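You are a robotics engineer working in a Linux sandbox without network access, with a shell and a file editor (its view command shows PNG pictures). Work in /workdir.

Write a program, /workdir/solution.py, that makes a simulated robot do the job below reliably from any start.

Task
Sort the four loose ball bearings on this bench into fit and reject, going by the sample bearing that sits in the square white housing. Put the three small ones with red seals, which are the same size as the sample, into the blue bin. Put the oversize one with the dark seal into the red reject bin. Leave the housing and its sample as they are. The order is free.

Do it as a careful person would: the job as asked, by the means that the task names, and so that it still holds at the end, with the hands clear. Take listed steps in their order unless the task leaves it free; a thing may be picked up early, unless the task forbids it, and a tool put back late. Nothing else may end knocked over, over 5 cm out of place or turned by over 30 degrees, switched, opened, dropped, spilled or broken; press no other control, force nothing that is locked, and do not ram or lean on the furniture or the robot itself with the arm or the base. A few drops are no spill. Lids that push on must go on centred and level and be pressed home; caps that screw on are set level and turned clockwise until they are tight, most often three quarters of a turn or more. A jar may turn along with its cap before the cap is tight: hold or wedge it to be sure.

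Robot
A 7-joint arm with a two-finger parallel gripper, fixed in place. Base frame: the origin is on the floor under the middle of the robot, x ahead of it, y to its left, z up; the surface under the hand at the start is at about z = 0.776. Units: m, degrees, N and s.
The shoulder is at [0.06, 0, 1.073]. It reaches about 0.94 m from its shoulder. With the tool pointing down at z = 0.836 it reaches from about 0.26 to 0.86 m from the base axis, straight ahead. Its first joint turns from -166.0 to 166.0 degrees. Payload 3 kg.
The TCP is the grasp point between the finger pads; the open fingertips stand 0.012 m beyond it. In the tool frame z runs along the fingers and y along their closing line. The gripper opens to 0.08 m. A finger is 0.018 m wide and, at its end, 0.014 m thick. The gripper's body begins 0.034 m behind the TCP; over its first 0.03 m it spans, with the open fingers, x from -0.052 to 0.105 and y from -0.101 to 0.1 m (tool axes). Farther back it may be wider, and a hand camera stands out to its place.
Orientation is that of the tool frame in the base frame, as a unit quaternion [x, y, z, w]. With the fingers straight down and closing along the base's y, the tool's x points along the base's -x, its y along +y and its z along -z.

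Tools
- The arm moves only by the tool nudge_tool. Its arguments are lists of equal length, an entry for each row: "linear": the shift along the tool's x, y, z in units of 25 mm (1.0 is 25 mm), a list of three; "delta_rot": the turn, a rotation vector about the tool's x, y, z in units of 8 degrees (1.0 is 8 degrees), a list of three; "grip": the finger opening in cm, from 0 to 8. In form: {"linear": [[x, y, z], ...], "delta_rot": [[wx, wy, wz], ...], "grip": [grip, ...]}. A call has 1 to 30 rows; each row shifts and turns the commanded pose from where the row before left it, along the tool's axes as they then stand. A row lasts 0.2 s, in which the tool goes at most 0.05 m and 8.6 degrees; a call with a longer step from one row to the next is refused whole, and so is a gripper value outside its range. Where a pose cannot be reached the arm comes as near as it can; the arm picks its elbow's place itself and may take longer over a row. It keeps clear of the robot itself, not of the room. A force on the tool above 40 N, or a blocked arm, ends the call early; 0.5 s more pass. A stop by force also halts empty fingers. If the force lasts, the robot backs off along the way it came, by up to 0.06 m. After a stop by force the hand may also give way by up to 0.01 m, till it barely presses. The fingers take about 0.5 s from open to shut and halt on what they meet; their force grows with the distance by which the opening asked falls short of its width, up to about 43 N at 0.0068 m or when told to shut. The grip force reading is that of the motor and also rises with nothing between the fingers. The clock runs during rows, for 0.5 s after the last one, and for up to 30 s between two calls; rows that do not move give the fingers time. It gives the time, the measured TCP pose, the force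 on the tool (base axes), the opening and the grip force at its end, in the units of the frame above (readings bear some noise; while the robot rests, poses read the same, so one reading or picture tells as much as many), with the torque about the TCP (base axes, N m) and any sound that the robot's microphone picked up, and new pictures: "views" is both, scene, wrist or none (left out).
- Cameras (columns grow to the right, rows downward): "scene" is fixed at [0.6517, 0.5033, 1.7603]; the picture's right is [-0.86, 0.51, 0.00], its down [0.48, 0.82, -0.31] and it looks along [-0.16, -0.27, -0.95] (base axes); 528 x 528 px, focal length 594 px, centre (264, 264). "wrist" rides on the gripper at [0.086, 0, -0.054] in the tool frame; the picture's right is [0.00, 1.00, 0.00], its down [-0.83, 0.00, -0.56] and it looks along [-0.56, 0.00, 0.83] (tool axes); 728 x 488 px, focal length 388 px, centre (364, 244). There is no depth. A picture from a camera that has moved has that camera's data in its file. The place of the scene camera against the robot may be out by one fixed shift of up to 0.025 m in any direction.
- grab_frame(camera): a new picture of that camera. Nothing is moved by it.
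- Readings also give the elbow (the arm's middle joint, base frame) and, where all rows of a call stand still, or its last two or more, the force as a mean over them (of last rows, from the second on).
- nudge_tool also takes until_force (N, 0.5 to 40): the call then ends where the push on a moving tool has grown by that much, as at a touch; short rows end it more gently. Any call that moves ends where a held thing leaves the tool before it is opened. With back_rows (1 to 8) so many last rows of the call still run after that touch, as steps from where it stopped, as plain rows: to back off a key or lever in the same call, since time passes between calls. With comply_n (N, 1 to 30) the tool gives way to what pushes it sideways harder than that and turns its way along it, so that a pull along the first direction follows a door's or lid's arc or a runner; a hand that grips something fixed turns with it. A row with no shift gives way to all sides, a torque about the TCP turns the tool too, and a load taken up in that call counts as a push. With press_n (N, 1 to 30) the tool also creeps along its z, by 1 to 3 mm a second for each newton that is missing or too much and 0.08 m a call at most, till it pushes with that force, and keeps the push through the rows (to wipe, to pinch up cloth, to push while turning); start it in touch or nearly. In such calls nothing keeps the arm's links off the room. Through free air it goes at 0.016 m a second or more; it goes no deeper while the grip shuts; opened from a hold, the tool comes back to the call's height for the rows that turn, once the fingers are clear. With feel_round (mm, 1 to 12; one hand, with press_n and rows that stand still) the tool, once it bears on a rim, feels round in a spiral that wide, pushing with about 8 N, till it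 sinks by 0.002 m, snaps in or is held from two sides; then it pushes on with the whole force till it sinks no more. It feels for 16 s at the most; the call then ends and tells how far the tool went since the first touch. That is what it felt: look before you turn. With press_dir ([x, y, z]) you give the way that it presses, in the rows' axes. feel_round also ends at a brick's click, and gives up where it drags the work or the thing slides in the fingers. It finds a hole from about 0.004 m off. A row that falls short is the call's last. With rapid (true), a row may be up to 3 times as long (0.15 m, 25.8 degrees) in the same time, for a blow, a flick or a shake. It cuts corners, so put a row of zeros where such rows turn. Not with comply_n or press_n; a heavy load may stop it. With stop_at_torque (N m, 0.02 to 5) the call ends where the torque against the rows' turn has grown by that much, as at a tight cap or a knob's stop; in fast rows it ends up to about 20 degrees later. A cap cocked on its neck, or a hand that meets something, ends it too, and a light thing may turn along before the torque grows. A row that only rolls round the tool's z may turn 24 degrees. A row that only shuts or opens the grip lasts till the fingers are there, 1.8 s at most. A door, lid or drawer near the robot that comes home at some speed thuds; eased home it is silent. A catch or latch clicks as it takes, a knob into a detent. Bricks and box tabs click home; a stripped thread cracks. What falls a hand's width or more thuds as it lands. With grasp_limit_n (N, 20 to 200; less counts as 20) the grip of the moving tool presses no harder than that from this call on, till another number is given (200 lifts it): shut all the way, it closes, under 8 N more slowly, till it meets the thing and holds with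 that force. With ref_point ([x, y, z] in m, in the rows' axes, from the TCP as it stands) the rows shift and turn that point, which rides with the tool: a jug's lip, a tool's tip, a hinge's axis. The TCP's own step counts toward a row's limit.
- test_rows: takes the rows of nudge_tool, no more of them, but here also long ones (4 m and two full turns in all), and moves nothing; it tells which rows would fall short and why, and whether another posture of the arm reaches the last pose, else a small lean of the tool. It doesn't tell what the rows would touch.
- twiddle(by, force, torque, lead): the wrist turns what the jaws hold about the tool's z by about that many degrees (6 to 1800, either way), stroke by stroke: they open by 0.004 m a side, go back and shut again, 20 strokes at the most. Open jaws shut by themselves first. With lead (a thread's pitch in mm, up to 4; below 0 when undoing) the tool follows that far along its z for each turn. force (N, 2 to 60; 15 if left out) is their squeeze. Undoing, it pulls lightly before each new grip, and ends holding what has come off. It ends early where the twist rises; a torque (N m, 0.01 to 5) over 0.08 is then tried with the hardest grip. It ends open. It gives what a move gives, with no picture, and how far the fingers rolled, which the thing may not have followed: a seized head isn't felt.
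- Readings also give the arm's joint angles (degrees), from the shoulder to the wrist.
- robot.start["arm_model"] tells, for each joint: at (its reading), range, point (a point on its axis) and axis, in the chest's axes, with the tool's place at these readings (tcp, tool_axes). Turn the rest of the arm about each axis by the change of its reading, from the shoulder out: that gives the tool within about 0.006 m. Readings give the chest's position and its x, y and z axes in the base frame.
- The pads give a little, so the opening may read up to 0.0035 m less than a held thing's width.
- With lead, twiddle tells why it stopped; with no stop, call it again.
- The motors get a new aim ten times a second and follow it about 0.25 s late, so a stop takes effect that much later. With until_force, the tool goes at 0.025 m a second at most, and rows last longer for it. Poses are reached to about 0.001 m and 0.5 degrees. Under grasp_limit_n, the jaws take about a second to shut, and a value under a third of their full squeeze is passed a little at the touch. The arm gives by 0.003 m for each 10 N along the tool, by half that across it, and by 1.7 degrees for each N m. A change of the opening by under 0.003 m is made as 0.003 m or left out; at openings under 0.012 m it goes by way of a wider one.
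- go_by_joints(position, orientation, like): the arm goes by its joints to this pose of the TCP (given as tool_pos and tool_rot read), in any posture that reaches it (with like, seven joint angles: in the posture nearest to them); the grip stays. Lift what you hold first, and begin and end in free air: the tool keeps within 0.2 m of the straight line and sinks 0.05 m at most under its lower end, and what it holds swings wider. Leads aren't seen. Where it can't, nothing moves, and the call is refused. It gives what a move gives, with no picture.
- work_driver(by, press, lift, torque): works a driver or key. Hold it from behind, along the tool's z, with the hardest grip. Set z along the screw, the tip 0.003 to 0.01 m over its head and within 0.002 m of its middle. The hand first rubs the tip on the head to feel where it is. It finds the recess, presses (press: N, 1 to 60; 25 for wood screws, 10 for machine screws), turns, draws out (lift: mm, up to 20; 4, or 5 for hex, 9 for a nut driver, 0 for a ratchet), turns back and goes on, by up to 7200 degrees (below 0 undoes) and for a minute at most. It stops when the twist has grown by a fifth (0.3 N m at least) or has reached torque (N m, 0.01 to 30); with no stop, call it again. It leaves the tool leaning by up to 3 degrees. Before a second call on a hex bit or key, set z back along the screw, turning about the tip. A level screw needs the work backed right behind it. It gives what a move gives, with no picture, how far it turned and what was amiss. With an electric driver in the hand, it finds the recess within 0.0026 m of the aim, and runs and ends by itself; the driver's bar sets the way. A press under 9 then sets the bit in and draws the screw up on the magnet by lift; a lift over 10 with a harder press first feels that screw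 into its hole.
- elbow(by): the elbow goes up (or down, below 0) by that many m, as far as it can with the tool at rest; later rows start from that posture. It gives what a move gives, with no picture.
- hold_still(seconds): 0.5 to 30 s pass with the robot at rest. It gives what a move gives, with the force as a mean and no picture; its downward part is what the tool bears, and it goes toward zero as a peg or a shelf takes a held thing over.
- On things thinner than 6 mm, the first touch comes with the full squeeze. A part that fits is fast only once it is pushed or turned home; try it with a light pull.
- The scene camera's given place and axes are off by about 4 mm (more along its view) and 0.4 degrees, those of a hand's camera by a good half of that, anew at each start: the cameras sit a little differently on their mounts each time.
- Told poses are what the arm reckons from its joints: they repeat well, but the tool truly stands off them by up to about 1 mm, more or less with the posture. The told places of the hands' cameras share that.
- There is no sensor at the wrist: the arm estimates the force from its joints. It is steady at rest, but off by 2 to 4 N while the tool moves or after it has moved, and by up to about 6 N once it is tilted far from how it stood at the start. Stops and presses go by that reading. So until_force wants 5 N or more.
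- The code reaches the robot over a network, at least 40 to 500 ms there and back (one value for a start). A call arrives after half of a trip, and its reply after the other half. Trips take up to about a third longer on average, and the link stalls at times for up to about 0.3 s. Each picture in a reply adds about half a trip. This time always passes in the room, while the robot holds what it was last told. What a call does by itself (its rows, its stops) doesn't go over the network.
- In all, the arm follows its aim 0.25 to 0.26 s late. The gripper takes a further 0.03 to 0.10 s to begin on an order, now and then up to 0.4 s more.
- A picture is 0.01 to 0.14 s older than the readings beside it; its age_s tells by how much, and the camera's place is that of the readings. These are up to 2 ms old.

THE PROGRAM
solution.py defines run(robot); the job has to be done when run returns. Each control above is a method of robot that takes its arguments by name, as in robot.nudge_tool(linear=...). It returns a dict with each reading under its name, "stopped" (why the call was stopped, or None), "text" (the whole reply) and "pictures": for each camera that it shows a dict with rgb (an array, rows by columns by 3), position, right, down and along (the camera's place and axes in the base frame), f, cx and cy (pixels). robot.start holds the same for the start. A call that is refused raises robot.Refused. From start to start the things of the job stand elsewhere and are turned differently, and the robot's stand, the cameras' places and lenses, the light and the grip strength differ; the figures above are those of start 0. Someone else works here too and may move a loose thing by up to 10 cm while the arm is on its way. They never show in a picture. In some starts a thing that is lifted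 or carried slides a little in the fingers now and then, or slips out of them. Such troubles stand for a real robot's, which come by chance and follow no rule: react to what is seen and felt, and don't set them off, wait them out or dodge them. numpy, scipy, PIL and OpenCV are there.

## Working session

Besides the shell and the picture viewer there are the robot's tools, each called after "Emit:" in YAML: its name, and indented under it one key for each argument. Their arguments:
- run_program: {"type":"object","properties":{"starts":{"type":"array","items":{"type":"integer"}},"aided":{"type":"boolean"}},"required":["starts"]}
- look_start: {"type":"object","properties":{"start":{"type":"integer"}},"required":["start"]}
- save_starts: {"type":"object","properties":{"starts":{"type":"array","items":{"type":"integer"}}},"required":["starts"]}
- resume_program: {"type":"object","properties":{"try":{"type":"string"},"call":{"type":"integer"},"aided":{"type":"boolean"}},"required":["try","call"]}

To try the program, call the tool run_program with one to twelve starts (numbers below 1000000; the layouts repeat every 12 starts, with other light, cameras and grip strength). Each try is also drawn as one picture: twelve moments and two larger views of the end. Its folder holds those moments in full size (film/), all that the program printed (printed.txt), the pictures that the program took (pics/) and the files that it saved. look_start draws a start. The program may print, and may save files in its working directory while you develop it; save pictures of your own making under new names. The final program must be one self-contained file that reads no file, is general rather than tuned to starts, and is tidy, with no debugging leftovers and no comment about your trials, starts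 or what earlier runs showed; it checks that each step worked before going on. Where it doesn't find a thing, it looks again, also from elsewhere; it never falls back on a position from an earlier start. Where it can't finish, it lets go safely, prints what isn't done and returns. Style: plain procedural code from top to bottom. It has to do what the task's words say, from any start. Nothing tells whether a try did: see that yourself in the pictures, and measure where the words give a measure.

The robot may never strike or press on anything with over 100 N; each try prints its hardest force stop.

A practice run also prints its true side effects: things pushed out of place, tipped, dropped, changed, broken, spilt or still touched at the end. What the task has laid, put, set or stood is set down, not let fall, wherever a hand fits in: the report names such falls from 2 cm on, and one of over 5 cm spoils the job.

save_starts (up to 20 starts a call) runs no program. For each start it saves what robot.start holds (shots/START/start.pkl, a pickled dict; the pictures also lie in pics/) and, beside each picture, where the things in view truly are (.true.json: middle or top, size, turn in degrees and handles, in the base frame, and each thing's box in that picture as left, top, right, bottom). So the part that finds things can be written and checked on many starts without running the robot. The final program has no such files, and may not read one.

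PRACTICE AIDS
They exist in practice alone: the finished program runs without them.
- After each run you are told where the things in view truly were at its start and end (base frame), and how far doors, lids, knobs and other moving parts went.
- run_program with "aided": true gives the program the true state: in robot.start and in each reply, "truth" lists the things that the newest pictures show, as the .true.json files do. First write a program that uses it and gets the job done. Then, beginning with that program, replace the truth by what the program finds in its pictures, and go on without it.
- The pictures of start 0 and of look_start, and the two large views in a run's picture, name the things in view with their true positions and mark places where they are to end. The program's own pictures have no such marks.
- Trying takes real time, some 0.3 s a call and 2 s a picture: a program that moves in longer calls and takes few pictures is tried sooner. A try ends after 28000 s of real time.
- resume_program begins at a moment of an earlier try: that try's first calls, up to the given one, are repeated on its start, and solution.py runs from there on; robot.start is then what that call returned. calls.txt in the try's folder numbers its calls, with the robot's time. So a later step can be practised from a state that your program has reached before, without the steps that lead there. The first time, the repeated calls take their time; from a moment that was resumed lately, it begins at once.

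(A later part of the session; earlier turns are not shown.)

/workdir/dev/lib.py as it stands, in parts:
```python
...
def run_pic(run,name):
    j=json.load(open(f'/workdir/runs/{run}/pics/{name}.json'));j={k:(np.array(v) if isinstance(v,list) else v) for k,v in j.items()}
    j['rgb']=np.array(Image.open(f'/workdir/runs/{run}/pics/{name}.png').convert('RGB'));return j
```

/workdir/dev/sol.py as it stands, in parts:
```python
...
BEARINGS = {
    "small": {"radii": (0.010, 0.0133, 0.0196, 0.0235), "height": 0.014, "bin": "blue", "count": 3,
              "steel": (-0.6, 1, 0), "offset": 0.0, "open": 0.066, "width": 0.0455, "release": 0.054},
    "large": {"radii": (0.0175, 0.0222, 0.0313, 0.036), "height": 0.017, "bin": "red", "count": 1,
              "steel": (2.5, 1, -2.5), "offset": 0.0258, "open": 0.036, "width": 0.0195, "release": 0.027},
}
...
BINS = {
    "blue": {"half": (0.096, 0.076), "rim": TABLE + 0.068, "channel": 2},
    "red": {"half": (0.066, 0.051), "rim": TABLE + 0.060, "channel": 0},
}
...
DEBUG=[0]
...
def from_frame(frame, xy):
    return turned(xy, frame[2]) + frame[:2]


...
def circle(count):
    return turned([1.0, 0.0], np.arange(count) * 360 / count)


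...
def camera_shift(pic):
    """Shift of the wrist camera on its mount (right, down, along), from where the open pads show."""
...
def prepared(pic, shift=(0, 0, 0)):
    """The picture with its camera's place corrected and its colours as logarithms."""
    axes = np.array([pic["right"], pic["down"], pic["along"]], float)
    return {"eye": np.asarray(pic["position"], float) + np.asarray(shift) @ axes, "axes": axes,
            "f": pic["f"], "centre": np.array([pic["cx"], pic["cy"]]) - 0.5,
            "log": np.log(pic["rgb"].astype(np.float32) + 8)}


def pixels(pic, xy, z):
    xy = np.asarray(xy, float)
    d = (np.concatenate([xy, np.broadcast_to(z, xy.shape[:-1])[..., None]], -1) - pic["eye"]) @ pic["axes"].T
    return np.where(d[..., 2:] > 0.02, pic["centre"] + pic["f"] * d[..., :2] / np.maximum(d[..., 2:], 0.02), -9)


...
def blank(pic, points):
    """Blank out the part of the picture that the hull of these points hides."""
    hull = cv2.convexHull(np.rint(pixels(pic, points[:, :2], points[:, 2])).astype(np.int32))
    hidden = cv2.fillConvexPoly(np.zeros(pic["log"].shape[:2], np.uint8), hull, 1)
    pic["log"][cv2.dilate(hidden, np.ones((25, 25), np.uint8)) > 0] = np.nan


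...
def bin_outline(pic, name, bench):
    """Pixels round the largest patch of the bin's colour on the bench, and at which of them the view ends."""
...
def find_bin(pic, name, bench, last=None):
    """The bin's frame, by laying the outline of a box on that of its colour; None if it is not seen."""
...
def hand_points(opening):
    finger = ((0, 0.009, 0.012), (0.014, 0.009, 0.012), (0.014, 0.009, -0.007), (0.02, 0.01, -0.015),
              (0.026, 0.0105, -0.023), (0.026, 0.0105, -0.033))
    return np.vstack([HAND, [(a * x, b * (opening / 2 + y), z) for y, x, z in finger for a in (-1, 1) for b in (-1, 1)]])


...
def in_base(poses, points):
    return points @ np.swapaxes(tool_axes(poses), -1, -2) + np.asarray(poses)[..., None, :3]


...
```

Emit:
run_program:
  starts: [31,50,60,61,62,63,64,65,66,68,69,70]

```text
start 31: the program ran to its end; ended at 152 s after 61 calls; force stops 0; side effects: none; picture: runs/012_start31/film.png
truly, at the start (base frame, m): small ball bearing middle [0.484, 0.462, 0.783], turned -117.0 degrees; parts bin middle [0.315, 0.302, 0.81], turned 160.0 degrees; large ball bearing middle [0.507, 0.647, 0.784], turned 110.0 degrees; reject bin middle [0.473, 0.114, 0.806], turned -126.0 degrees; small ball bearing middle [0.346, 0.691, 0.783], turned 105.0 degrees; small ball bearing middle [0.404, 0.575, 0.783], turned -2.0 degrees; second bench rear tapping arm power switch middle [0.116, 0.61, 1.19], turned to 0.0 degrees (shut 0.0, open 90.0); second bench rear tapping arm housing middle [0.154, 0.761, 1.095], turned to 0.0 degrees (shut -110.0, open 110.0); first housing bearing middle [0.226, 0.552, 0.805], slid to 0.0 (shut 0.0, open 0.012); bearing housing middle [0.226, 0.552, 0.788], turned 45.0 degrees
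truly, at the end (base frame, m): small ball bearing middle [0.306, 0.278, 0.786], turned -126.0 degrees; parts bin middle [0.315, 0.302, 0.81], turned 160.0 degrees; large ball bearing middle [0.481, 0.101, 0.787], turned 119.0 degrees; reject bin middle [0.473, 0.114, 0.806], turned -126.0 degrees; small ball bearing middle [0.301, 0.347, 0.786], turned 135.0 degrees; small ball bearing middle [0.355, 0.331, 0.786], turned 88.0 degrees; second bench front tapping arm elbow middle [0.613, 0.551, 1.24], turned to -0.0 degrees (shut -77.0, open 223.0); second bench front tapping arm housing middle [0.602, 0.259, 1.095], turned to 0.0 degrees (shut -110.0, open 110.0); second bench rear tapping arm power switch middle [0.116, 0.61, 1.19], turned to 0.0 degrees (shut 0.0, open 90.0); second bench front tapping arm gas spring rod middle [0.712, 0.522, 1.285], turned to -0.0 degrees (shut -80.0, open 80.0); second bench front tapping arm power switch middle [0.6, 0.104, 1.19], turned to 0.0 degrees (shut 0.0, open 90.0)
truly, parts that move: second bench rear tapping arm power switch turns from 0 (shut) to 90 (open) degrees: 0 at the start, 0 to 0 on the way, 0 at the end; second bench rear tapping arm housing turns from -110 (shut) to 110 (open) degrees: 0 at the start, 0 to 0 on the way, 0 at the end; first housing bearing slides from 0 (shut) to 12 (open) mm: 0 at the start, 0 to 0 on the way, 0 at the end; second bench front tapping arm elbow turns from -77 (shut) to 223 (open) degrees: -0 at the start, -0 to -0 on the way, -0 at the end; second bench front tapping arm housing turns from -110 (shut) to 110 (open) degrees: 0 at the start, 0 to 0 on the way, 0 at the end; second bench front tapping arm gas spring rod turns from -80 (shut) to 80 (open) degrees: -0 at the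 start, -0 to -0 on the way, -0 at the end; second bench front tapping arm power switch turns from 0 (shut) to 90 (open) degrees: 0 at the start, 0 to 0 on the way, 0 at the end
Done: 3 of 3 small in the blue bin.
Done: 1 of 1 large in the red bin.

start 50: the program ran to its end; ended at 184 s after 70 calls; force stops 0; side effects: none; picture: runs/012_start50/film.png
truly, at the start (base frame, m): small ball bearing middle [0.528, 0.551, 0.783], turned 84.0 degrees; parts bin middle [0.292, 0.353, 0.81], turned -153.0 degrees; large ball bearing middle [0.591, 0.66, 0.784], turned -88.0 degrees; reject bin middle [0.568, 0.233, 0.806], turned 167.0 degrees; small ball bearing middle [0.507, 0.771, 0.783], turned -158.0 degrees; small ball bearing middle [0.476, 0.62, 0.783], turned 174.0 degrees; first housing bearing middle [0.262, 0.587, 0.805], slid to 0.0 (shut 0.0, open 0.012); bearing housing middle [0.262, 0.587, 0.788], turned 45.0 degrees
truly, at the end (base frame, m): small ball bearing middle [0.307, 0.39, 0.786], turned 103.0 degrees; parts bin middle [0.292, 0.353, 0.81], turned -153.0 degrees; large ball bearing middle [0.564, 0.217, 0.787], turned -116.0 degrees; reject bin middle [0.568, 0.233, 0.806], turned 167.0 degrees; small ball bearing middle [0.248, 0.359, 0.786], turned 160.0 degrees; small ball bearing middle [0.302, 0.327, 0.786], turned -172.0 degrees; second bench front tapping arm elbow middle [0.648, 0.586, 1.24], turned to -0.0 degrees (shut -77.0, open 223.0); second bench front tapping arm housing middle [0.638, 0.295, 1.095], turned to 0.0 degrees (shut -110.0, open 110.0); second bench front tapping arm gas spring rod middle [0.747, 0.557, 1.285], turned to -0.0 degrees (shut -80.0, open 80.0); second bench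 front tapping arm power switch middle [0.635, 0.14, 1.19], turned to 0.0 degrees (shut 0.0, open 90.0)
truly, parts that move: first housing bearing slides from 0 (shut) to 12 (open) mm: 0 at the start, 0 to 0 on the way, 0 at the end; second bench front tapping arm elbow turns from -77 (shut) to 223 (open) degrees: -0 at the start, -0 to -0 on the way, -0 at the end; second bench front tapping arm housing turns from -110 (shut) to 110 (open) degrees: 0 at the start, 0 to 0 on the way, 0 at the end; second bench front tapping arm gas spring rod turns from -80 (shut) to 80 (open) degrees: -0 at the start, -0 to -0 on the way, -0 at the end; second bench front tapping arm power switch turns from 0 (shut) to 90 (open) degrees: 0 at the start, 0 to 0 on the way, 0 at the end; second bench rear tapping arm housing turns from -110 (shut) to 110 (open) degrees: 0 at the start, 0 to 0 on the way, 0 at the end; second bench right drawer slides from 0 (shut) to 380 (open) mm: 0 at the start, 0 to 0 on the way, 0 at the end
Done: 3 of 3 small in the blue bin.
Done: 1 of 1 large in the red bin.

start 60: the program ran to its end; ended at 175 s after 69 calls; force stops 0; side effects: none; picture: runs/012_start60/film.png
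truly, at the start (base frame, m): small ball bearing middle [0.692, 0.186, 0.783], turned -5.0 degrees; parts bin middle [0.407, 0.274, 0.81], turned -89.0 degrees; large ball bearing middle [0.779, 0.362, 0.784], turned -32.0 degrees; reject bin middle [0.494, 0.055, 0.806], turned -17.0 degrees; small ball bearing middle [0.718, 0.457, 0.783], turned 158.0 degrees; small ball bearing middle [0.685, 0.386, 0.783], turned -173.0 degrees; second bench front tapping arm power switch middle [0.498, -0.15, 1.19], turned to 0.0 degrees (shut 0.0, open 90.0); second bench front tapping arm housing middle [0.609, -0.042, 1.095], turned to 0.0 degrees (shut -110.0, open 110.0)
truly, at the end (base frame, m): small ball bearing middle [0.444, 0.307, 0.786], turned -23.0 degrees; parts bin middle [0.407, 0.274, 0.81], turned -89.0 degrees; large ball bearing middle [0.497, 0.067, 0.787], turned -25.0 degrees; reject bin middle [0.494, 0.055, 0.806], turned -17.0 degrees; small ball bearing middle [0.447, 0.244, 0.786], turned 167.0 degrees; small ball bearing middle [0.368, 0.245, 0.786], turned 161.0 degrees; second bench front tapping arm elbow middle [0.823, 0.156, 1.24], turned to -0.0 degrees (shut -77.0, open 223.0); second bench front tapping arm housing middle [0.609, -0.042, 1.095], turned to 0.0 degrees (shut -110.0, open 110.0); second bench front tapping arm gas spring rod middle [0.872, 0.066, 1.285], turned to -0.0 degrees (shut -80.0, open 80.0); second bench front tapping arm power switch middle [0.498, -0.15, 1.19], turned to 0.0 degrees (shut 0.0, open 90.0)
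truly, parts that move: second bench front tapping arm power switch turns from 0 (shut) to 90 (open) degrees: 0 at the start, 0 to 0 on the way, 0 at the end; second bench front tapping arm housing turns from -110 (shut) to 110 (open) degrees: 0 at the start, 0 to 0 on the way, 0 at the end; second bench front tapping arm elbow turns from -77 (shut) to 223 (open) degrees: -0 at the start, -0 to -0 on the way, -0 at the end; second bench front tapping arm gas spring rod turns from -80 (shut) to 80 (open) degrees: -0 at the start, -0 to -0 on the way, -0 at the end; first housing bearing slides from 0 (shut) to 12 (open) mm: 0 at the start, 0 to 0 on the way, 0 at the end; second bench rear tapping arm housing turns from -110 (shut) to 110 (open) degrees: 0 at the start, 0 to 0 on the way, 0 at the end
Done: 3 of 3 small in the blue bin.
Done: 1 of 1 large in the red bin.

start 61: the program ran to its end; ended at 253 s after 66 calls; force stops 0; side effects: none; picture: runs/012_start61/film.png
truly, at the start (base frame, m): small ball bearing middle [0.382, -0.482, 0.783], turned -160.0 degrees; parts bin middle [0.296, -0.262, 0.81], turned 28.0 degrees; large ball bearing middle [0.585, -0.574, 0.784], turned -32.0 degrees; reject bin middle [0.067, -0.583, 0.806], turned 27.0 degrees; small ball bearing middle [0.702, -0.425, 0.783], turned 178.0 degrees; small ball bearing middle [0.486, -0.413, 0.783], turned -58.0 degrees; second bench rear tapping arm power switch middle [0.539, -0.116, 1.19], turned to 0.0 degrees (shut 0.0, open 90.0); first housing bearing middle [0.481, -0.226, 0.805], slid to 0.0 (shut 0.0, open 0.012); bearing housing middle [0.481, -0.226, 0.788], turned -45.0 degrees; second bench rear tapping arm housing middle [0.69,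 -0.154, 1.095], turned to 0.0 degrees (shut -110.0, open 110.0)
truly, at the end (base frame, m): small ball bearing middle [0.328, -0.289, 0.786], turned 151.0 degrees; parts bin middle [0.295, -0.262, 0.81], turned 28.0 degrees; large ball bearing middle [0.061, -0.559, 0.787], turned -1.0 degrees; reject bin middle [0.067, -0.583, 0.806], turned 27.0 degrees; small ball bearing middle [0.273, -0.318, 0.786], turned 79.0 degrees; small ball bearing middle [0.269, -0.246, 0.786], turned 12.0 degrees; second bench front tapping arm elbow middle [0.48, -0.613, 1.24], turned to -0.0 degrees (shut -77.0, open 223.0); second bench front tapping arm housing middle [0.189, -0.602, 1.095], turned to 0.0 degrees (shut -110.0, open 110.0); second bench rear tapping arm power switch middle [0.539, -0.116, 1.19], turned to 0.0 degrees (shut 0.0, open 90.0); second bench front tapping arm gas spring rod middle [0.451, -0.712, 1.285], turned to -0.0 degrees (shut -80.0, open 80.0); second bench front tapping arm power switch middle [0.034, -0.6, 1.19], turned to 0.0 degrees (shut 0.0, open 90.0)
truly, parts that move: second bench rear tapping arm power switch turns from 0 (shut) to 90 (open) degrees: 0 at the start, 0 to 0 on the way, 0 at the end; first housing bearing slides from 0 (shut) to 12 (open) mm: 0 at the start, 0 to 0 on the way, 0 at the end; second bench rear tapping arm housing turns from -110 (shut) to 110 (open) degrees: 0 at the start, 0 to 0 on the way, 0 at the end; second bench front tapping arm elbow turns from -77 (shut) to 223 (open) degrees: -0 at the start, -0 to -0 on the way, -0 at the end; second bench front tapping arm housing turns from -110 (shut) to 110 (open) degrees: 0 at the start, 0 to 0 on the way, 0 at the end; second bench front tapping arm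 gas spring rod turns from -80 (shut) to 80 (open) degrees: -0 at the start, -0 to -0 on the way, -0 at the end; second bench front tapping arm power switch turns from 0 (shut) to 90 (open) degrees: 0 at the start, 0 to 0 on the way, 0 at the end; second bench right drawer slides from 0 (shut) to 380 (open) mm: 0 at the start, 0 to 0 on the way, 0 at the end
Done: 3 of 3 small in the blue bin.
Done: 1 of 1 large in the red bin.

start 62: the program ran to its end; ended at 194 s after 73 calls; force stops 0; side effects: none; picture: runs/012_start62/film.png
truly, at the start (base frame, m): small ball bearing middle [0.528, 0.551, 0.783], turned 84.0 degrees; parts bin middle [0.292, 0.353, 0.81], turned -153.0 degrees; large ball bearing middle [0.591, 0.66, 0.784], turned -88.0 degrees; reject bin middle [0.568, 0.233, 0.806], turned 167.0 degrees; small ball bearing middle [0.507, 0.771, 0.783], turned -158.0 degrees; small ball bearing middle [0.476, 0.62, 0.783], turned 174.0 degrees; second bench front tapping arm housing middle [0.637, 0.295, 1.095], turned to 0.0 degrees (shut -110.0, open 110.0); second bench front tapping arm power switch middle [0.635, 0.14, 1.19], turned to 0.0 degrees (shut 0.0, open 90.0)
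truly, at the end (base frame, m): small ball bearing middle [0.26, 0.381, 0.786], turned 105.0 degrees; parts bin middle [0.292, 0.353, 0.81], turned -153.0 degrees; large ball bearing middle [0.566, 0.217, 0.787], turned -100.0 degrees; reject bin middle [0.568, 0.233, 0.806], turned 167.0 degrees; small ball bearing middle [0.318, 0.4, 0.786], turned 164.0 degrees; small ball bearing middle [0.309, 0.315, 0.786], turned -177.0 degrees; second bench front tapping arm elbow middle [0.648, 0.586, 1.24], turned to -0.0 degrees (shut -77.0, open 223.0); second bench front tapping arm housing middle [0.637, 0.295, 1.095], turned to 0.0 degrees (shut -110.0, open 110.0); second bench rear tapping arm power switch middle [0.152, 0.645, 1.19], turned to 0.0 degrees (shut 0.0, open 90.0); second bench front tapping arm gas spring rod middle [0.747, 0.557, 1.285], turned to -0.0 degrees (shut -80.0, open 80.0); second bench front tapping arm power switch middle [0.635, 0.14, 1.19], turned to 0.0 degrees (shut 0.0, open 90.0)
truly, parts that move: second bench front tapping arm housing turns from -110 (shut) to 110 (open) degrees: 0 at the start, 0 to 0 on the way, 0 at the end; second bench front tapping arm power switch turns from 0 (shut) to 90 (open) degrees: 0 at the start, 0 to 0 on the way, 0 at the end; second bench front tapping arm elbow turns from -77 (shut) to 223 (open) degrees: -0 at the start, -0 to -0 on the way, -0 at the end; second bench rear tapping arm power switch turns from 0 (shut) to 90 (open) degrees: 0 at the start, 0 to 0 on the way, 0 at the end; second bench front tapping arm gas spring rod turns from -80 (shut) to 80 (open) degrees: -0 at the start, -0 to -0 on the way, -0 at the end; second bench rear tapping arm housing turns from -110 (shut) to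 110 (open) degrees: 0 at the start, 0 to 0 on the way, 0 at the end; first housing bearing slides from 0 (shut) to 12 (open) mm: 0 at the start, 0 to 0 on the way, 0 at the end; second bench right drawer slides from 0 (shut) to 380 (open) mm: 0 at the start, 0 to 0 on the way, 0 at the end
Done: 3 of 3 small in the blue bin.
Done: 1 of 1 large in the red bin.

start 63: the program ran to its end; ended at 174 s after 62 calls; force stops 0; side effects: none; picture: runs/012_start63/film.png
truly, at the start (base frame, m): small ball bearing middle [0.328, 0.62, 0.783], turned -34.0 degrees; parts bin middle [0.111, 0.436, 0.81], turned -18.0 degrees; large ball bearing middle [0.376, 0.715, 0.784], turned 2.0 degrees; reject bin middle [0.278, 0.223, 0.806], turned 135.0 degrees; small ball bearing middle [0.331, 0.833, 0.783], turned -14.0 degrees; small ball bearing middle [0.275, 0.68, 0.783], turned 166.0 degrees; second bench front tapping arm power switch middle [0.458, 0.175, 1.19], turned to 0.0 degrees (shut 0.0, open 90.0); second bench front tapping arm housing middle [0.461, 0.33, 1.095], turned to 0.0 degrees (shut -110.0, open 110.0)
truly, at the end (base frame, m): small ball bearing middle [0.105, 0.468, 0.786], turned -33.0 degrees; parts bin middle [0.111, 0.436, 0.81], turned -18.0 degrees; large ball bearing middle [0.269, 0.206, 0.787], turned 150.0 degrees; reject bin middle [0.278, 0.223, 0.806], turned 135.0 degrees; small ball bearing middle [0.165, 0.461, 0.786], turned -100.0 degrees; small ball bearing middle [0.112, 0.393, 0.786], turned 137.0 degrees; second bench front tapping arm elbow middle [0.472, 0.622, 1.24], turned to -0.0 degrees (shut -77.0, open 223.0); second bench front tapping arm housing middle [0.461, 0.33, 1.095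], turned to 0.0 degrees (shut -110.0, open 110.0); second bench rear tapping arm power switch middle [-0.025, 0.681, 1.19], turned to 0.0 degrees (shut 0.0, open 90.0); second bench front tapping arm gas spring rod middle [0.57, 0.592, 1.285], turned to -0.0 degrees (shut -80.0, open 80.0); second bench front tapping arm power switch middle [0.458, 0.175, 1.19], turned to 0.0 degrees (shut 0.0, open 90.0)
truly, parts that move: second bench front tapping arm power switch turns from 0 (shut) to 90 (open) degrees: 0 at the start, 0 to 0 on the way, 0 at the end; second bench front tapping arm housing turns from -110 (shut) to 110 (open) degrees: 0 at the start, 0 to 0 on the way, 0 at the end; second bench front tapping arm elbow turns from -77 (shut) to 223 (open) degrees: -0 at the start, -0 to -0 on the way, -0 at the end; second bench rear tapping arm power switch turns from 0 (shut) to 90 (open) degrees: 0 at the start, 0 to 0 on the way, 0 at the end; second bench front tapping arm gas spring rod turns from -80 (shut) to 80 (open) degrees: -0 at the start, -0 to -0 on the way, -0 at the end; first housing bearing slides from 0 (shut) to 12 (open) mm: 0 at the start, 0 to 0 on the way, 0 at the end; second bench rear tapping arm housing turns from -110 (shut) to 110 (open) degrees: 0 at the start, 0 to 0 on the way, 0 at the end; second bench right drawer slides from 0 (shut) to 380 (open) mm: 0 at the start, 0 to 0 on the way, 0 at the end
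Done: 3 of 3 small in the blue bin.
Done: 1 of 1 large in the red bin.

start 64: the program ran to its end; ended at 180 s after 62 calls; force stops 0; side effects: none; picture: runs/012_start64/film.png
truly, at the start (base frame, m): small ball bearing middle [0.471, 0.493, 0.783], turned 176.0 degrees; parts bin middle [0.328, 0.293, 0.81], turned 129.0 degrees; large ball bearing middle [0.521, 0.587, 0.784], turned -177.0 degrees; reject bin middle [0.574, 0.194, 0.806], turned -154.0 degrees; small ball bearing middle [0.437, 0.703, 0.783], turned -26.0 degrees; small ball bearing middle [0.402, 0.629, 0.783], turned 24.0 degrees; second bench front tapping arm housing middle [0.602, 0.259, 1.095], turned to 0.0 degrees (shut -110.0, open 110.0); second bench front tapping arm elbow middle [0.613, 0.551, 1.24], turned to -0.0 degrees (shut -77.0, open 223.0)
truly, at the end (base frame, m): small ball bearing middle [0.309, 0.278, 0.786], turned 146.0 degrees; parts bin middle [0.328, 0.293, 0.81], turned 129.0 degrees; large ball bearing middle [0.565, 0.208, 0.787], turned -139.0 degrees; reject bin middle [0.573, 0.194, 0.806], turned -154.0 degrees; small ball bearing middle [0.341, 0.344, 0.786], turned -87.0 degrees; small ball bearing middle [0.38, 0.294, 0.786], turned 73.0 degrees; second bench front tapping arm elbow middle [0.613, 0.551, 1.24], turned to -0.0 degrees (shut -77.0, open 223.0); second bench front tapping arm housing middle [0.602, 0.259, 1.095], turned to 0.0 degrees (shut -110.0, open 110.0); second bench rear tapping arm power switch middle [0.116, 0.61, 1.19], turned to 0.0 degrees (shut 0.0, open 90.0)
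truly, parts that move: second bench front tapping arm housing turns from -110 (shut) to 110 (open) degrees: 0 at the start, 0 to 0 on the way, 0 at the end; second bench front tapping arm elbow turns from -77 (shut) to 223 (open) degrees: -0 at the start, -0 to -0 on the way, -0 at the end; second bench rear tapping arm power switch turns from 0 (shut) to 90 (open) degrees: 0 at the start, 0 to 0 on the way, 0 at the end; first housing bearing slides from 0 (shut) to 12 (open) mm: 0 at the start, 0 to 0 on the way, 0 at the end; second bench rear tapping arm housing turns from -110 (shut) to 110 (open) degrees: 0 at the start, 0 to 0 on the way, 0 at the end
Done: 3 of 3 small in the blue bin.
Done: 1 of 1 large in the red bin.

start 65: the program ran to its end; ended at 173 s after 62 calls; force stops 0; side effects: none; picture: runs/012_start65/film.png
truly, at the start (base frame, m): small ball bearing middle [0.499, 0.479, 0.783], turned 70.0 degrees; parts bin middle [0.313, 0.334, 0.81], turned -158.0 degrees; large ball bearing middle [0.578, 0.619, 0.784], turned -140.0 degrees; reject bin middle [0.453, 0.124, 0.806], turned 4.0 degrees; small ball bearing middle [0.407, 0.689, 0.783], turned 163.0 degrees; small ball bearing middle [0.441, 0.537, 0.783], turned 60.0 degrees; second bench front tapping arm housing middle [0.602, 0.259, 1.095], turned to 0.0 degrees (shut -110.0, open 110.0); second bench front tapping arm elbow middle [0.613, 0.551, 1.24], turned to -0.0 degrees (shut -77.0, open 223.0); second bench front tapping arm power switch middle [0.6, 0.104, 1.19], turned to 0.0 degrees (shut 0.0, open 90.0); second bench front tapping arm gas spring rod middle [0.712, 0.522, 1.285], turned to -0.0 degrees (shut -80.0, open 80.0); shop rag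 middle [0.636, 0.461, 0.788], its own corners [[0.612, 0.534, 0.793], [0.702, 0.505, 0.777], [0.624, 0.408, 0.777], [0.568, 0.421, 0.777]], 36% lying open; first housing bearing middle [0.226, 0.551, 0.805], slid to 0.0 (shut 0.0, open 0.012); bearing housing middle [0.226, 0.551, 0.788], turned 45.0 degrees
truly, at the end (base frame, m): small ball bearing middle [0.289, 0.297, 0.786], turned 58.0 degrees; parts bin middle [0.313, 0.334, 0.81], turned -158.0 degrees; large ball bearing middle [0.45, 0.109, 0.787], turned -162.0 degrees; reject bin middle [0.453, 0.124, 0.806], turned 4.0 degrees; small ball bearing middle [0.355, 0.311, 0.786], turned 173.0 degrees; small ball bearing middle [0.296, 0.371, 0.786], turned 52.0 degrees; second bench front tapping arm elbow middle [0.613, 0.551, 1.24], turned to -0.0 degrees (shut -77.0, open 223.0); second bench front tapping arm housing middle [0.602, 0.259, 1.095], turned to 0.0 degrees (shut -110.0, open 110.0); second bench front tapping arm gas spring rod middle [0.712, 0.522, 1.285], turned to -0.0 degrees (shut -80.0, open 80.0); second bench front tapping arm power switch middle [0.6, 0.104, 1.19], turned to 0.0 degrees (shut 0.0, open 90.0)
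truly, parts that move: second bench front tapping arm housing turns from -110 (shut) to 110 (open) degrees: 0 at the start, 0 to 0 on the way, 0 at the end; second bench front tapping arm elbow turns from -77 (shut) to 223 (open) degrees: -0 at the start, -0 to -0 on the way, -0 at the end; second bench front tapping arm power switch turns from 0 (shut) to 90 (open) degrees: 0 at the start, 0 to 0 on the way, 0 at the end; second bench front tapping arm gas spring rod turns from -80 (shut) to 80 (open) degrees: -0 at the start, -0 to -0 on the way, -0 at the end; first housing bearing slides from 0 (shut) to 12 (open) mm: 0 at the start, 0 to 0 on the way, 0 at the end; second bench rear tapping arm housing turns from -110 (shut) to 110 (open) degrees: 0 at the start, 0 to 0 on the way, 0 at the end; second bench right drawer slides from 0 (shut) to 380 (open) mm: 0 at the start, 0 to 0 on the way, 0 at the end; second bench left drawer slides from 0 (shut) to 380 (open) mm: 0 at the start, 0 to 0 on the way, 0 at the end
Done: 3 of 3 small in the blue bin.
Done: 1 of 1 large in the red bin.

start 66: the program ran to its end; ended at 178 s after 68 calls; force stops 0; side effects: none; picture: runs/012_start66/film.png
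truly, at the start (base frame, m): small ball bearing middle [0.528, 0.494, 0.783], turned 65.0 degrees; parts bin middle [0.385, 0.338, 0.81], turned -141.0 degrees; large ball bearing middle [0.552, 0.614, 0.784], turned 85.0 degrees; reject bin middle [0.545, 0.153, 0.806], turned 147.0 degrees; small ball bearing middle [0.431, 0.699, 0.783], turned 78.0 degrees; small ball bearing middle [0.428, 0.528, 0.783], turned -52.0 degrees; second bench rear tapping arm power switch middle [0.152, 0.575, 1.19], turned to 0.0 degrees (shut 0.0, open 90.0); second bench rear tapping arm housing middle [0.189, 0.725, 1.095], turned to 0.0 degrees (shut -110.0, open 110.0); first housing bearing middle [0.262, 0.516, 0.805], slid to 0.0 (shut 0.0, open 0.012); bearing housing middle [0.262, 0.516, 0.788], turned 45.0 degrees; second bench front tapping arm elbow middle [0.648, 0.515, 1.24], turned to -0.0 degrees (shut -77.0, open 223.0); gas spring middle [0.324, 0.72, 0.787], turned 47.0 degrees; second bench front tapping arm housing middle [0.638, 0.224, 1.095], turned to 0.0 degrees (shut -110.0, open 110.0)
truly, at the end (base frame, m): small ball bearing middle [0.383, 0.287, 0.786], turned 87.0 degrees; parts bin middle [0.385, 0.338, 0.81], turned -141.0 degrees; large ball bearing middle [0.532, 0.139, 0.787], turned 57.0 degrees; reject bin middle [0.545, 0.153, 0.806], turned 147.0 degrees; small ball bearing middle [0.434, 0.327, 0.786], turned -172.0 degrees; small ball bearing middle [0.367, 0.357, 0.786], turned -50.0 degrees; second bench front tapping arm elbow middle [0.648, 0.515, 1.24], turned to -0.0 degrees (shut -77.0, open 223.0); second bench front tapping arm housing middle [0.638, 0.224, 1.095], turned to 0.0 degrees (shut -110.0, open 110.0);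 second bench rear tapping arm power switch middle [0.152, 0.575, 1.19], turned to 0.0 degrees (shut 0.0, open 90.0); second bench front tapping arm gas spring rod middle [0.747, 0.486, 1.285], turned to -0.0 degrees (shut -80.0, open 80.0); second bench front tapping arm power switch middle [0.635, 0.069, 1.19], turned to 0.0 degrees (shut 0.0, open 90.0)
truly, parts that move: second bench rear tapping arm power switch turns from 0 (shut) to 90 (open) degrees: 0 at the start, 0 to 0 on the way, 0 at the end; second bench rear tapping arm housing turns from -110 (shut) to 110 (open) degrees: 0 at the start, 0 to 0 on the way, 0 at the end; first housing bearing slides from 0 (shut) to 12 (open) mm: 0 at the start, 0 to 0 on the way, 0 at the end; second bench front tapping arm elbow turns from -77 (shut) to 223 (open) degrees: -0 at the start, -0 to -0 on the way, -0 at the end; second bench front tapping arm housing turns from -110 (shut) to 110 (open) degrees: 0 at the start, 0 to 0 on the way, 0 at the end; second bench front tapping arm gas spring rod turns from -80 (shut) to 80 (open) degrees: -0 at the start, -0 to -0 on the way, -0 at the end; second bench front tapping arm power switch turns from 0 (shut) to 90 (open) degrees: 0 at the start, 0 to 0 on the way, 0 at the end
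Done: 3 of 3 small in the blue bin.
Done: 1 of 1 large in the red bin.

start 68: the program ran to its end; ended at 200 s after 70 calls; force stops 0; side effects: none; picture: runs/012_start68/film.png
truly, at the start (base frame, m): small ball bearing middle [0.483, 0.44, 0.783], turned -37.0 degrees; parts bin middle [0.263, 0.353, 0.81], turned 101.0 degrees; large ball bearing middle [0.546, 0.652, 0.784], turned 77.0 degrees; reject bin middle [0.414, 0.152, 0.806], turned -160.0 degrees; small ball bearing middle [0.334, 0.69, 0.783], turned -49.0 degrees; small ball bearing middle [0.393, 0.595, 0.783], turned -95.0 degrees; second bench rear tapping arm power switch middle [0.116, 0.61, 1.19], turned to 0.0 degrees (shut 0.0, open 90.0); first housing bearing middle [0.226, 0.551, 0.805], slid to 0.0 (shut 0.0, open 0.012); second bench rear tapping arm housing middle [0.154, 0.761, 1.095], turned to 0.0 degrees (shut -110.0, open 110.0); bearing housing middle [0.226, 0.551, 0.788], turned 45.0 degrees; second bench front tapping arm housing middle [0.602, 0.259, 1.095], turned to 0.0 degrees (shut -110.0, open 110.0); second bench front tapping arm elbow middle [0.613, 0.551, 1.24], turned to -0.0 degrees (shut -77.0, open 223.0)
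truly, at the end (base frame, m): small ball bearing middle [0.236, 0.35, 0.786], turned 34.0 degrees; parts bin middle [0.263, 0.353, 0.81], turned 101.0 degrees; large ball bearing middle [0.406, 0.161, 0.787], turned 146.0 degrees; reject bin middle [0.414, 0.152, 0.806], turned -160.0 degrees; small ball bearing middle [0.297, 0.391, 0.786], turned 2.0 degrees; small ball bearing middle [0.306, 0.331, 0.786], turned -76.0 degrees; second bench front tapping arm elbow middle [0.613, 0.551, 1.24], turned to -0.0 degrees (shut -77.0, open 223.0); second bench front tapping arm housing middle [0.602, 0.259, 1.095], turned to 0.0 degrees (shut -110.0, open 110.0); second bench rear tapping arm power switch middle [0.116, 0.61, 1.19], turned to 0.0 degrees (shut 0.0, open 90.0); second bench front tapping arm gas spring rod middle [0.712, 0.522, 1.285], turned to -0.0 degrees (shut -80.0, open 80.0); second bench front tapping arm power switch middle [0.6, 0.104, 1.19], turned to 0.0 degrees (shut 0.0, open 90.0)
truly, parts that move: second bench rear tapping arm power switch turns from 0 (shut) to 90 (open) degrees: 0 at the start, 0 to 0 on the way, 0 at the end; first housing bearing slides from 0 (shut) to 12 (open) mm: 0 at the start, 0 to 0 on the way, 0 at the end; second bench rear tapping arm housing turns from -110 (shut) to 110 (open) degrees: 0 at the start, 0 to 0 on the way, 0 at the end; second bench front tapping arm housing turns from -110 (shut) to 110 (open) degrees: 0 at the start, 0 to 0 on the way, 0 at the end; second bench front tapping arm elbow turns from -77 (shut) to 223 (open) degrees: -0 at the start, -0 to -0 on the way, -0 at the end; second bench front tapping arm gas spring rod turns from -80 (shut) to 80 (open) degrees: -0 at the start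, -0 to -0 on the way, -0 at the end; second bench front tapping arm power switch turns from 0 (shut) to 90 (open) degrees: 0 at the start, 0 to 0 on the way, 0 at the end
Done: 3 of 3 small in the blue bin.
Done: 1 of 1 large in the red bin.

start 69: the program ran to its end; ended at 216 s after 88 calls; force stops 0; side effects: none; picture: runs/012_start69/film.png
truly, at the start (base frame, m): small ball bearing middle [0.634, -0.005, 0.783], turned 32.0 degrees; parts bin middle [0.413, -0.009, 0.81], turned -93.0 degrees; large ball bearing middle [0.82, 0.07, 0.784], turned 120.0 degrees; reject bin middle [0.467, -0.202, 0.806], turned 52.0 degrees; small ball bearing middle [0.772, 0.261, 0.783], turned 117.0 degrees; small ball bearing middle [0.697, 0.183, 0.783], turned 171.0 degrees; second bench front tapping arm housing middle [0.609, -0.242, 1.095], turned to 0.0 degrees (shut -110.0, open 110.0); second bench front tapping arm power switch middle [0.498, -0.35, 1.19], turned to 0.0 degrees (shut 0.0, open 90.0); second bench rear tapping arm power switch middle [0.514, 0.349, 1.19], turned to 0.0 degrees (shut 0.0, open 90.0); second bench front tapping arm elbow middle [0.823, -0.044, 1.24], turned to -0.0 degrees (shut -77.0, open 223.0); first housing bearing middle [0.55, 0.23, 0.805], slid to 0.0 (shut 0.0, open 0.012)
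truly, at the end (base frame, m): small ball bearing middle [0.442, 0.019, 0.786], turned -6.0 degrees; parts bin middle [0.413, -0.01, 0.81], turned -93.0 degrees; large ball bearing middle [0.48, -0.211, 0.787], turned 178.0 degrees; reject bin middle [0.467, -0.202, 0.806], turned 52.0 degrees; small ball bearing middle [0.446, -0.061, 0.786], turned 102.0 degrees; small ball bearing middle [0.387, -0.009, 0.786], turned -126.0 degrees; second bench front tapping arm elbow middle [0.823, -0.044, 1.24], turned to -0.0 degrees (shut -77.0, open 223.0); second bench front tapping arm housing middle [0.609, -0.242, 1.095], turned to 0.0 degrees (shut -110.0, open 110.0); second bench rear tapping arm power switch middle [0.514, 0.349, 1.19], turned to 0.0 degrees (shut 0.0, open 90.0); second bench front tapping arm gas spring rod middle [0.872, -0.134, 1.285], turned to -0.0 degrees (shut -80.0, open 80.0); second bench front tapping arm power switch middle [0.498, -0.35, 1.19], turned to 0.0 degrees (shut 0.0, open 90.0)
truly, parts that move: second bench front tapping arm housing turns from -110 (shut) to 110 (open) degrees: 0 at the start, 0 to 0 on the way, 0 at the end; second bench front tapping arm power switch turns from 0 (shut) to 90 (open) degrees: 0 at the start, 0 to 0 on the way, 0 at the end; second bench rear tapping arm power switch turns from 0 (shut) to 90 (open) degrees: 0 at the start, 0 to 0 on the way, 0 at the end; second bench front tapping arm elbow turns from -77 (shut) to 223 (open) degrees: -0 at the start, -0 to -0 on the way, -0 at the end; first housing bearing slides from 0 (shut) to 12 (open) mm: 0 at the start, 0 to 0 on the way, 0 at the end; second bench front tapping arm gas spring rod turns from -80 (shut) to 80 (open) degrees: -0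 at the start, -0 to -0 on the way, -0 at the end; second bench rear tapping arm housing turns from -110 (shut) to 110 (open) degrees: 0 at the start, 0 to 0 on the way, 0 at the end
Done: 3 of 3 small in the blue bin.
Done: 1 of 1 large in the red bin.

start 70: the program ran to its end; ended at 165 s after 62 calls; force stops 0; side effects: none; picture: runs/012_start70/film.png
truly, at the start (base frame, m): small ball bearing middle [0.52, 0.407, 0.783], turned 150.0 degrees; parts bin middle [0.306, 0.269, 0.81], turned -124.0 degrees; large ball bearing middle [0.571, 0.543, 0.784], turned 79.0 degrees; reject bin middle [0.569, 0.15, 0.806], turned 136.0 degrees; small ball bearing middle [0.553, 0.684, 0.783], turned -3.0 degrees; small ball bearing middle [0.448, 0.52, 0.783], turned -86.0 degrees; first housing bearing middle [0.262, 0.516, 0.805], slid to 0.0 (shut 0.0, open 0.012); bearing housing middle [0.262, 0.516, 0.788], turned 45.0 degrees; second bench rear tapping arm housing middle [0.189, 0.725, 1.095], turned to 0.0 degrees (shut -110.0, open 110.0); second bench front tapping arm housing middle [0.637, 0.224, 1.095], turned to 0.0 degrees (shut -110.0, open 110.0); gas spring middle [0.324, 0.72, 0.787], turned 47.0 degrees; shop rag middle [0.671, 0.426, 0.788], its own corners [[0.647, 0.499, 0.793], [0.737, 0.47, 0.777], [0.66, 0.373, 0.777], [0.604, 0.386, 0.777]], 36% lying open
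truly, at the end (base frame, m): small ball bearing middle [0.341, 0.249, 0.786], turned -170.0 degrees; parts bin middle [0.306, 0.269, 0.81], turned -124.0 degrees; large ball bearing middle [0.576, 0.16, 0.787], turned 96.0 degrees; reject bin middle [0.569, 0.15, 0.806], turned 136.0 degrees; small ball bearing middle [0.32, 0.313, 0.786], turned 18.0 degrees; small ball bearing middle [0.273, 0.291, 0.786], turned -89.0 degrees; second bench front tapping arm housing middle [0.637, 0.224, 1.095], turned to 0.0 degrees (shut -110.0, open 110.0); second bench front tapping arm power switch middle [0.635, 0.069, 1.19], turned to 0.0 degrees (shut 0.0, open 90.0)
truly, parts that move: first housing bearing slides from 0 (shut) to 12 (open) mm: 0 at the start, 0 to 0 on the way, 0 at the end; second bench rear tapping arm housing turns from -110 (shut) to 110 (open) degrees: 0 at the start, 0 to 0 on the way, 0 at the end; second bench front tapping arm housing turns from -110 (shut) to 110 (open) degrees: 0 at the start, 0 to 0 on the way, 0 at the end; second bench front tapping arm power switch turns from 0 (shut) to 90 (open) degrees: 0 at the start, 0 to 0 on the way, 0 at the end
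Done: 3 of 3 small in the blue bin.
Done: 1 of 1 large in the red bin.
```

```bash
cd /workdir/dev; python3 rep.py 012
```

```text
012_start31 picks 4 slips 0 empty 0 total [9, 11, 14, 11] falls [7, 8, 8, 11] looks 00000
012_start50 picks 5 slips 0 empty 0 total [11, 7, 13, 23, 38] falls [7, 9, 12, 16] looks 000000
     3   STOP t20.3 stopped in row 3: the force on the tool changed by as much as was asked; th [0.5272, 0.5514, 0.8033] [-0.6, 0.4, 1.7]
     4   at [-0.3  1.6 10.4  0.1  0.2  0.3] [ 1. -0. -2. -0.  3.  1. -2.]
     5   FAILED pick
012_start60 picks 5 slips 0 empty 1 total [15, 9, 10, 9, 7] falls [9, 7, 7, 11] looks 000000
012_start61 picks 4 slips 0 empty 0 total [13, 11, 51, 23] falls [7, 7, 25, 10] looks 00000
     17   posture 66 51 [-24.  -8. -27.  98.  -5. 104.  -6.] [-24.  -8. -28.  98.  -5. 104.  -6.]
     26   posture None 23 [-24.  -8. -27.  98.  -5. 104.  -6.] [-26.  -8. -25.  99.  -5. 104.  -6.]
012_start62 picks 5 slips 1 empty 0 total [12, 8, 8, 24, 37] falls [8, 9, 12, 10] looks 000000
012_start63 picks 4 slips 0 empty 0 total [7, 9, 24, 31] falls [7, 8, 15, 12] looks 00000
012_start64 picks 4 slips 0 empty 0 total [7, 12, 32, 13] falls [7, 8, 18, 7] looks 00000
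012_start65 picks 4 slips 0 empty 0 total [15, 7, 9, 27] falls [9, 7, 9, 11] looks 00000
     6   bin [ 1.2 -5.4 -3. ] [0.72 0.03]
012_start66 picks 5 slips 0 empty 0 total [6, 8, 12, 12, 14] falls [7, 9, 7, 14] looks 000000
     3   STOP t21.7 stopped in row 4: the force on the tool changed by as much as was asked; th [0.4304, 0.5292, 0.8026] [-0.8, 2.0, 1.8]
     4   at [ 1.1  0.4 11.6  0.   0.2  0.1] [ 1. -1. -1.  0.  1.  1. -1.]
     5   FAILED pick
012_start68 picks 5 slips 0 empty 1 total [10, 8, 19, 14, 14] falls [7, 8, 13, 10] looks 000000
012_start69 picks 6 slips 1 empty 0 total [12, 13, 12, 12, 15, 18] falls [8, 7, 7, 7, 7, 8, 15] looks 0000000
     11   STOP t53.2 stopped in row 3: the force on the tool changed by as much as was asked; th [0.6978, 0.1839, 0.803] [2.7, 2.1, 2.4]
     12   at [ 0.4  0.2 11.3 -0.1 -0.2 -0. ] [ 0. -1. -0.  0. -0.  1.  0.]
     13   FAILED pick
     34   bin [  -0.   -10.7 -179.8] [0.83 0.  ]
     37   STOP t149.1 stopped in row 2: the force on the tool changed by as much as was asked; th [0.4457, -0.0661, 0.8608] [-0.8, 0.8, -3.0]
     38   lowered [-0.4 -0.3 58.8  0.   0.  -0.1] 0.0451
     41   STOP t156.1 stopped in row 2: the force on the tool changed by as much as was asked; th [0.4435, -0.0625, 0.858] [-0.1, 2.2, -0.1]
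     42   lowered [-0.4  0.3 56.   0.   0.  -0.1] 0.0451
012_start70 picks 4 slips 0 empty 0 total [12, 11, 19, 27] falls [7, 8, 16, 12] looks 00000
```

```bash
cd /workdir/runs/012_start69; sed -n 25,50p log.txt | cut -c1-330; ls pics | grep png | tr '\n' ' '; sed -n 60,90p calls.txt | cut -c1-120
```

```text
  width 0.0459
  place [ 0.388 -0.007  0.8   70.     0.    10.   ] cost 10 fall 7 3
  bin [-0.5 -1.3 -0.5] [1. 0.]
  lowered [-0.3  0.1 -0.5  0.4 -0.3  0. ] 0.0459
survey t115 0 4 [('s', 'blue', 0.386, -0.007), ('s', 'blue', 0.441, 0.021), ('s', None, 0.772, 0.262), ('l', None, 0.821, 0.071)] {'blue': [0.413, -0.008, 177.1], 'red': [0.466, -0.202, 141.731]}
pick small [  0.772   0.262   0.792 100.     -5.      0.   ] cost 3 total 15 3 [-15.  -2.  16.  92.   1. 105.   1.]
  close [-0.4 -1.3] dz 1.6 c 1.31
  at [-0.6  0.1  0.6  0.1 -0.2  0.2] [-1.  0.  1.  0. -1.  0.  0.]
  width 0.0451
  place [  0.447  -0.053   0.802  90.      0.    -10.   ] cost 12 fall 7 3
  bin [  -0.   -10.7 -179.8] [0.83 0.  ]
  place [  0.446  -0.062   0.802  90.      0.    -10.   ] cost 10 fall 7 3
  bin [   0.1   -3.7 -180.3] [0.82 0.  ]
  STOP t149.1 stopped in row 2: the force on the tool changed by as much as was asked; th [0.4457, -0.0661, 0.8608] [-0.8, 0.8, -3.0]
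  lowered [-0.4 -0.3 58.8  0.   0.  -0.1] 0.0451
  place [  0.444  -0.063   0.802  90.      0.    -10.   ] cost 10 fall 7 3
  bin [-0.3  0.2 -0.4] [0.8 0. ]
  STOP t156.1 stopped in row 2: the force on the tool changed by as much as was asked; th [0.4435, -0.0625, 0.858] [-0.1, 2.2, -0.1]
  lowered [-0.4  0.3 56.   0.   0.  -0.1] 0.0451
  place [  0.442  -0.06    0.803  90.      0.    -14.   ] cost 12 fall 8 3
  bin [ 1.   1.4 -0.4] [0.78 0.  ]
  lowered [ 0.2  0.1 -0.  -0.   0.1 -0. ] 0.0451
survey t172 0 4 [('s', 'blue', 0.386, -0.008), ('s', 'blue', 0.441, 0.02), ('s', 'blue', 0.445, -0.06), ('l', None, 0.821, 0.071)] {'blue': [0.413, -0.009, 176.976], 'red': [0.466, -0.202, 141.74]}
pick large [  0.836   0.092   0.793 -40.    -15.      0.   ] cost 5 total 18 4 [-61.  -4.  60.  92.   3. 105.  -1.]
  close [-0.  -0.9] dz 0.0 c 0.84
  at [ 0.1  0.4  0.3  0.1 -0.1 -0. ] [ 0. -0. -1.  0.  1. -0. -0.]
000_scene.png 000_wrist.png 003_wrist.png 004_wrist.png 007_wrist.png 015_wrist.png 023_wrist.png 026_wrist.png 032_wrist.png 035_wrist.png 044_wrist.png 047_wrist.png 055_wrist.png 063_wrist.png 066_wrist.png 073_wrist.png 076_wrist.png 081_wrist.png 087_wrist.png 094_wrist.png 097_wrist.png 104_wrist.png 111_wrist.png 60 149.1 s nudge_tool
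61 149.9 s nudge_tool
62 152.3 s nudge_tool
63 152.4 s grab_frame
64 154.1 s nudge_tool
65 156.1 s nudge_tool
66 156.9 s nudge_tool
67 159.4 s nudge_tool
68 159.5 s grab_frame
69 161.3 s nudge_tool
70 165.3 s nudge_tool
71 166.3 s nudge_tool
72 167.4 s nudge_tool
73 171.6 s nudge_tool
74 171.7 s grab_frame
75 187.5 s nudge_tool
76 187.6 s grab_frame
77 189.8 s nudge_tool
78 193.9 s nudge_tool
79 194.9 s nudge_tool
80 196.1 s nudge_tool
81 201.9 s nudge_tool
82 202.0 s grab_frame
83 203.8 s nudge_tool
84 207.5 s nudge_tool
85 208.5 s nudge_tool
86 209.7 s nudge_tool
87 216.2 s nudge_tool
88 216.3 s grab_frame
```

```bash
cd /workdir/dev; cat > t5.py <<'E'
import pickle,sys,glob,os,numpy as np,cv2
from PIL import Image
import sol as S
from lib import run_pic
def loads(f):
    out=[]
    with open(f,'rb') as h:
        while True:
            try: out.append(pickle.load(h))
            except EOFError: return out
def cases(run):
    names=[os.path.basename(p)[:-4] for p in sorted(glob.glob(f'/workdir/runs/{run}/pics/*wrist.png'))]
    import json
    pos={n:np.array(json.load(open(f'/workdir/runs/{run}/pics/{n}.json'))['position']) for n in names if os.path.exists(f'/workdir/runs/{run}/pics/{n}.json')}
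    shift=S.camera_shift(run_pic(run,'000_wrist'))
    used=set()
    for pose,load,bearing,bins,bench,eye in loads(f'/workdir/runs/{run}/bin.pkl'):
        best=None
        for n in pos:
            if n in used: continue
            if np.linalg.norm(pos[n]-eye)<0.01:
                pic=S.prepared(run_pic(run,n),shift)
                if np.linalg.norm(pic['eye']-eye)<2e-4: best=n;break
        if best is None: continue
        used.add(best)
        spec=S.BEARINGS[bearing['kind']]
        S.blank(pic,S.in_base(pose,np.vstack([load,S.hand_points(spec['width'])[len(S.HAND):]])))
        yield best,pic,spec['bin'],bench,bins[spec['bin']]
def draw(run,n,pic,name,bench,frames):
    im=run_pic(run,n)['rgb'].copy()
    im[np.isnan(pic['log'][...,0])]//=2
    o,cut=S.bin_outline(pic,name,bench)
    for p,c in zip(o,cut): cv2.circle(im,tuple(int(v) for v in p),2,(255,255,0) if c else (0,255,0),-1)
    for fr,col in frames:
        if fr is None: continue
        r=S.from_frame(fr,np.array([(1,1),(-1,1),(-1,-1),(1,-1),(1,1)])*np.add(S.BINS[name]['half'],0.003))
        pts=np.concatenate([np.linspace(a,b,30) for a,b in zip(r,r[1:])])
        for p in S.pixels(pic,pts,S.BINS[name]['rim']): cv2.circle(im,tuple(int(v) for v in np.clip(p,-99,9999)),1,col,-1)
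    return im
if __name__=='__main__':
    run=sys.argv[1];ims=[]
    for n,pic,name,bench,last in cases(run):
        f=S.find_bin(pic,name,bench,last);print(n,name,np.round(last,3),None if f is None else np.round(f,3),S.DEBUG[-1])
        if n[:3] in sys.argv[2:]: ims.append(draw(run,n,pic,name,bench,[(last,(255,255,255)),(f,(255,0,255))]))
    Image.fromarray(np.hstack(ims)).save('/tmp/v.png')
E
python3 t5.py 012_start69 073 076
```

```text
015_wrist blue [  0.413  -0.008 177.112] [ 0.416 -0.008 -2.175] (np.float64(0.9885057471264368), np.float64(0.0))
055_wrist blue [  0.413  -0.008 177.086] [  0.412  -0.01  176.59 ] (np.float64(1.0), np.float64(0.0))
073_wrist blue [  0.413  -0.008 177.1  ] [ 0.413 -0.019 -2.685] (np.float64(0.8290598290598291), np.float64(0.0))
076_wrist blue [  0.413  -0.019 177.315] [ 0.413 -0.023 -2.95 ] (np.float64(0.8173913043478261), np.float64(0.0))
081_wrist blue [  0.413  -0.023 177.05 ] [  0.413  -0.022 176.662] (np.float64(0.8), np.float64(0.0))
087_wrist blue [  0.413  -0.022 176.662] [  0.414  -0.021 176.275] (np.float64(0.775), np.float64(0.0))
104_wrist red [  0.466  -0.202 141.74 ] [  0.467  -0.2   140.704] (np.float64(0.9124087591240876), np.float64(0.0))
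```

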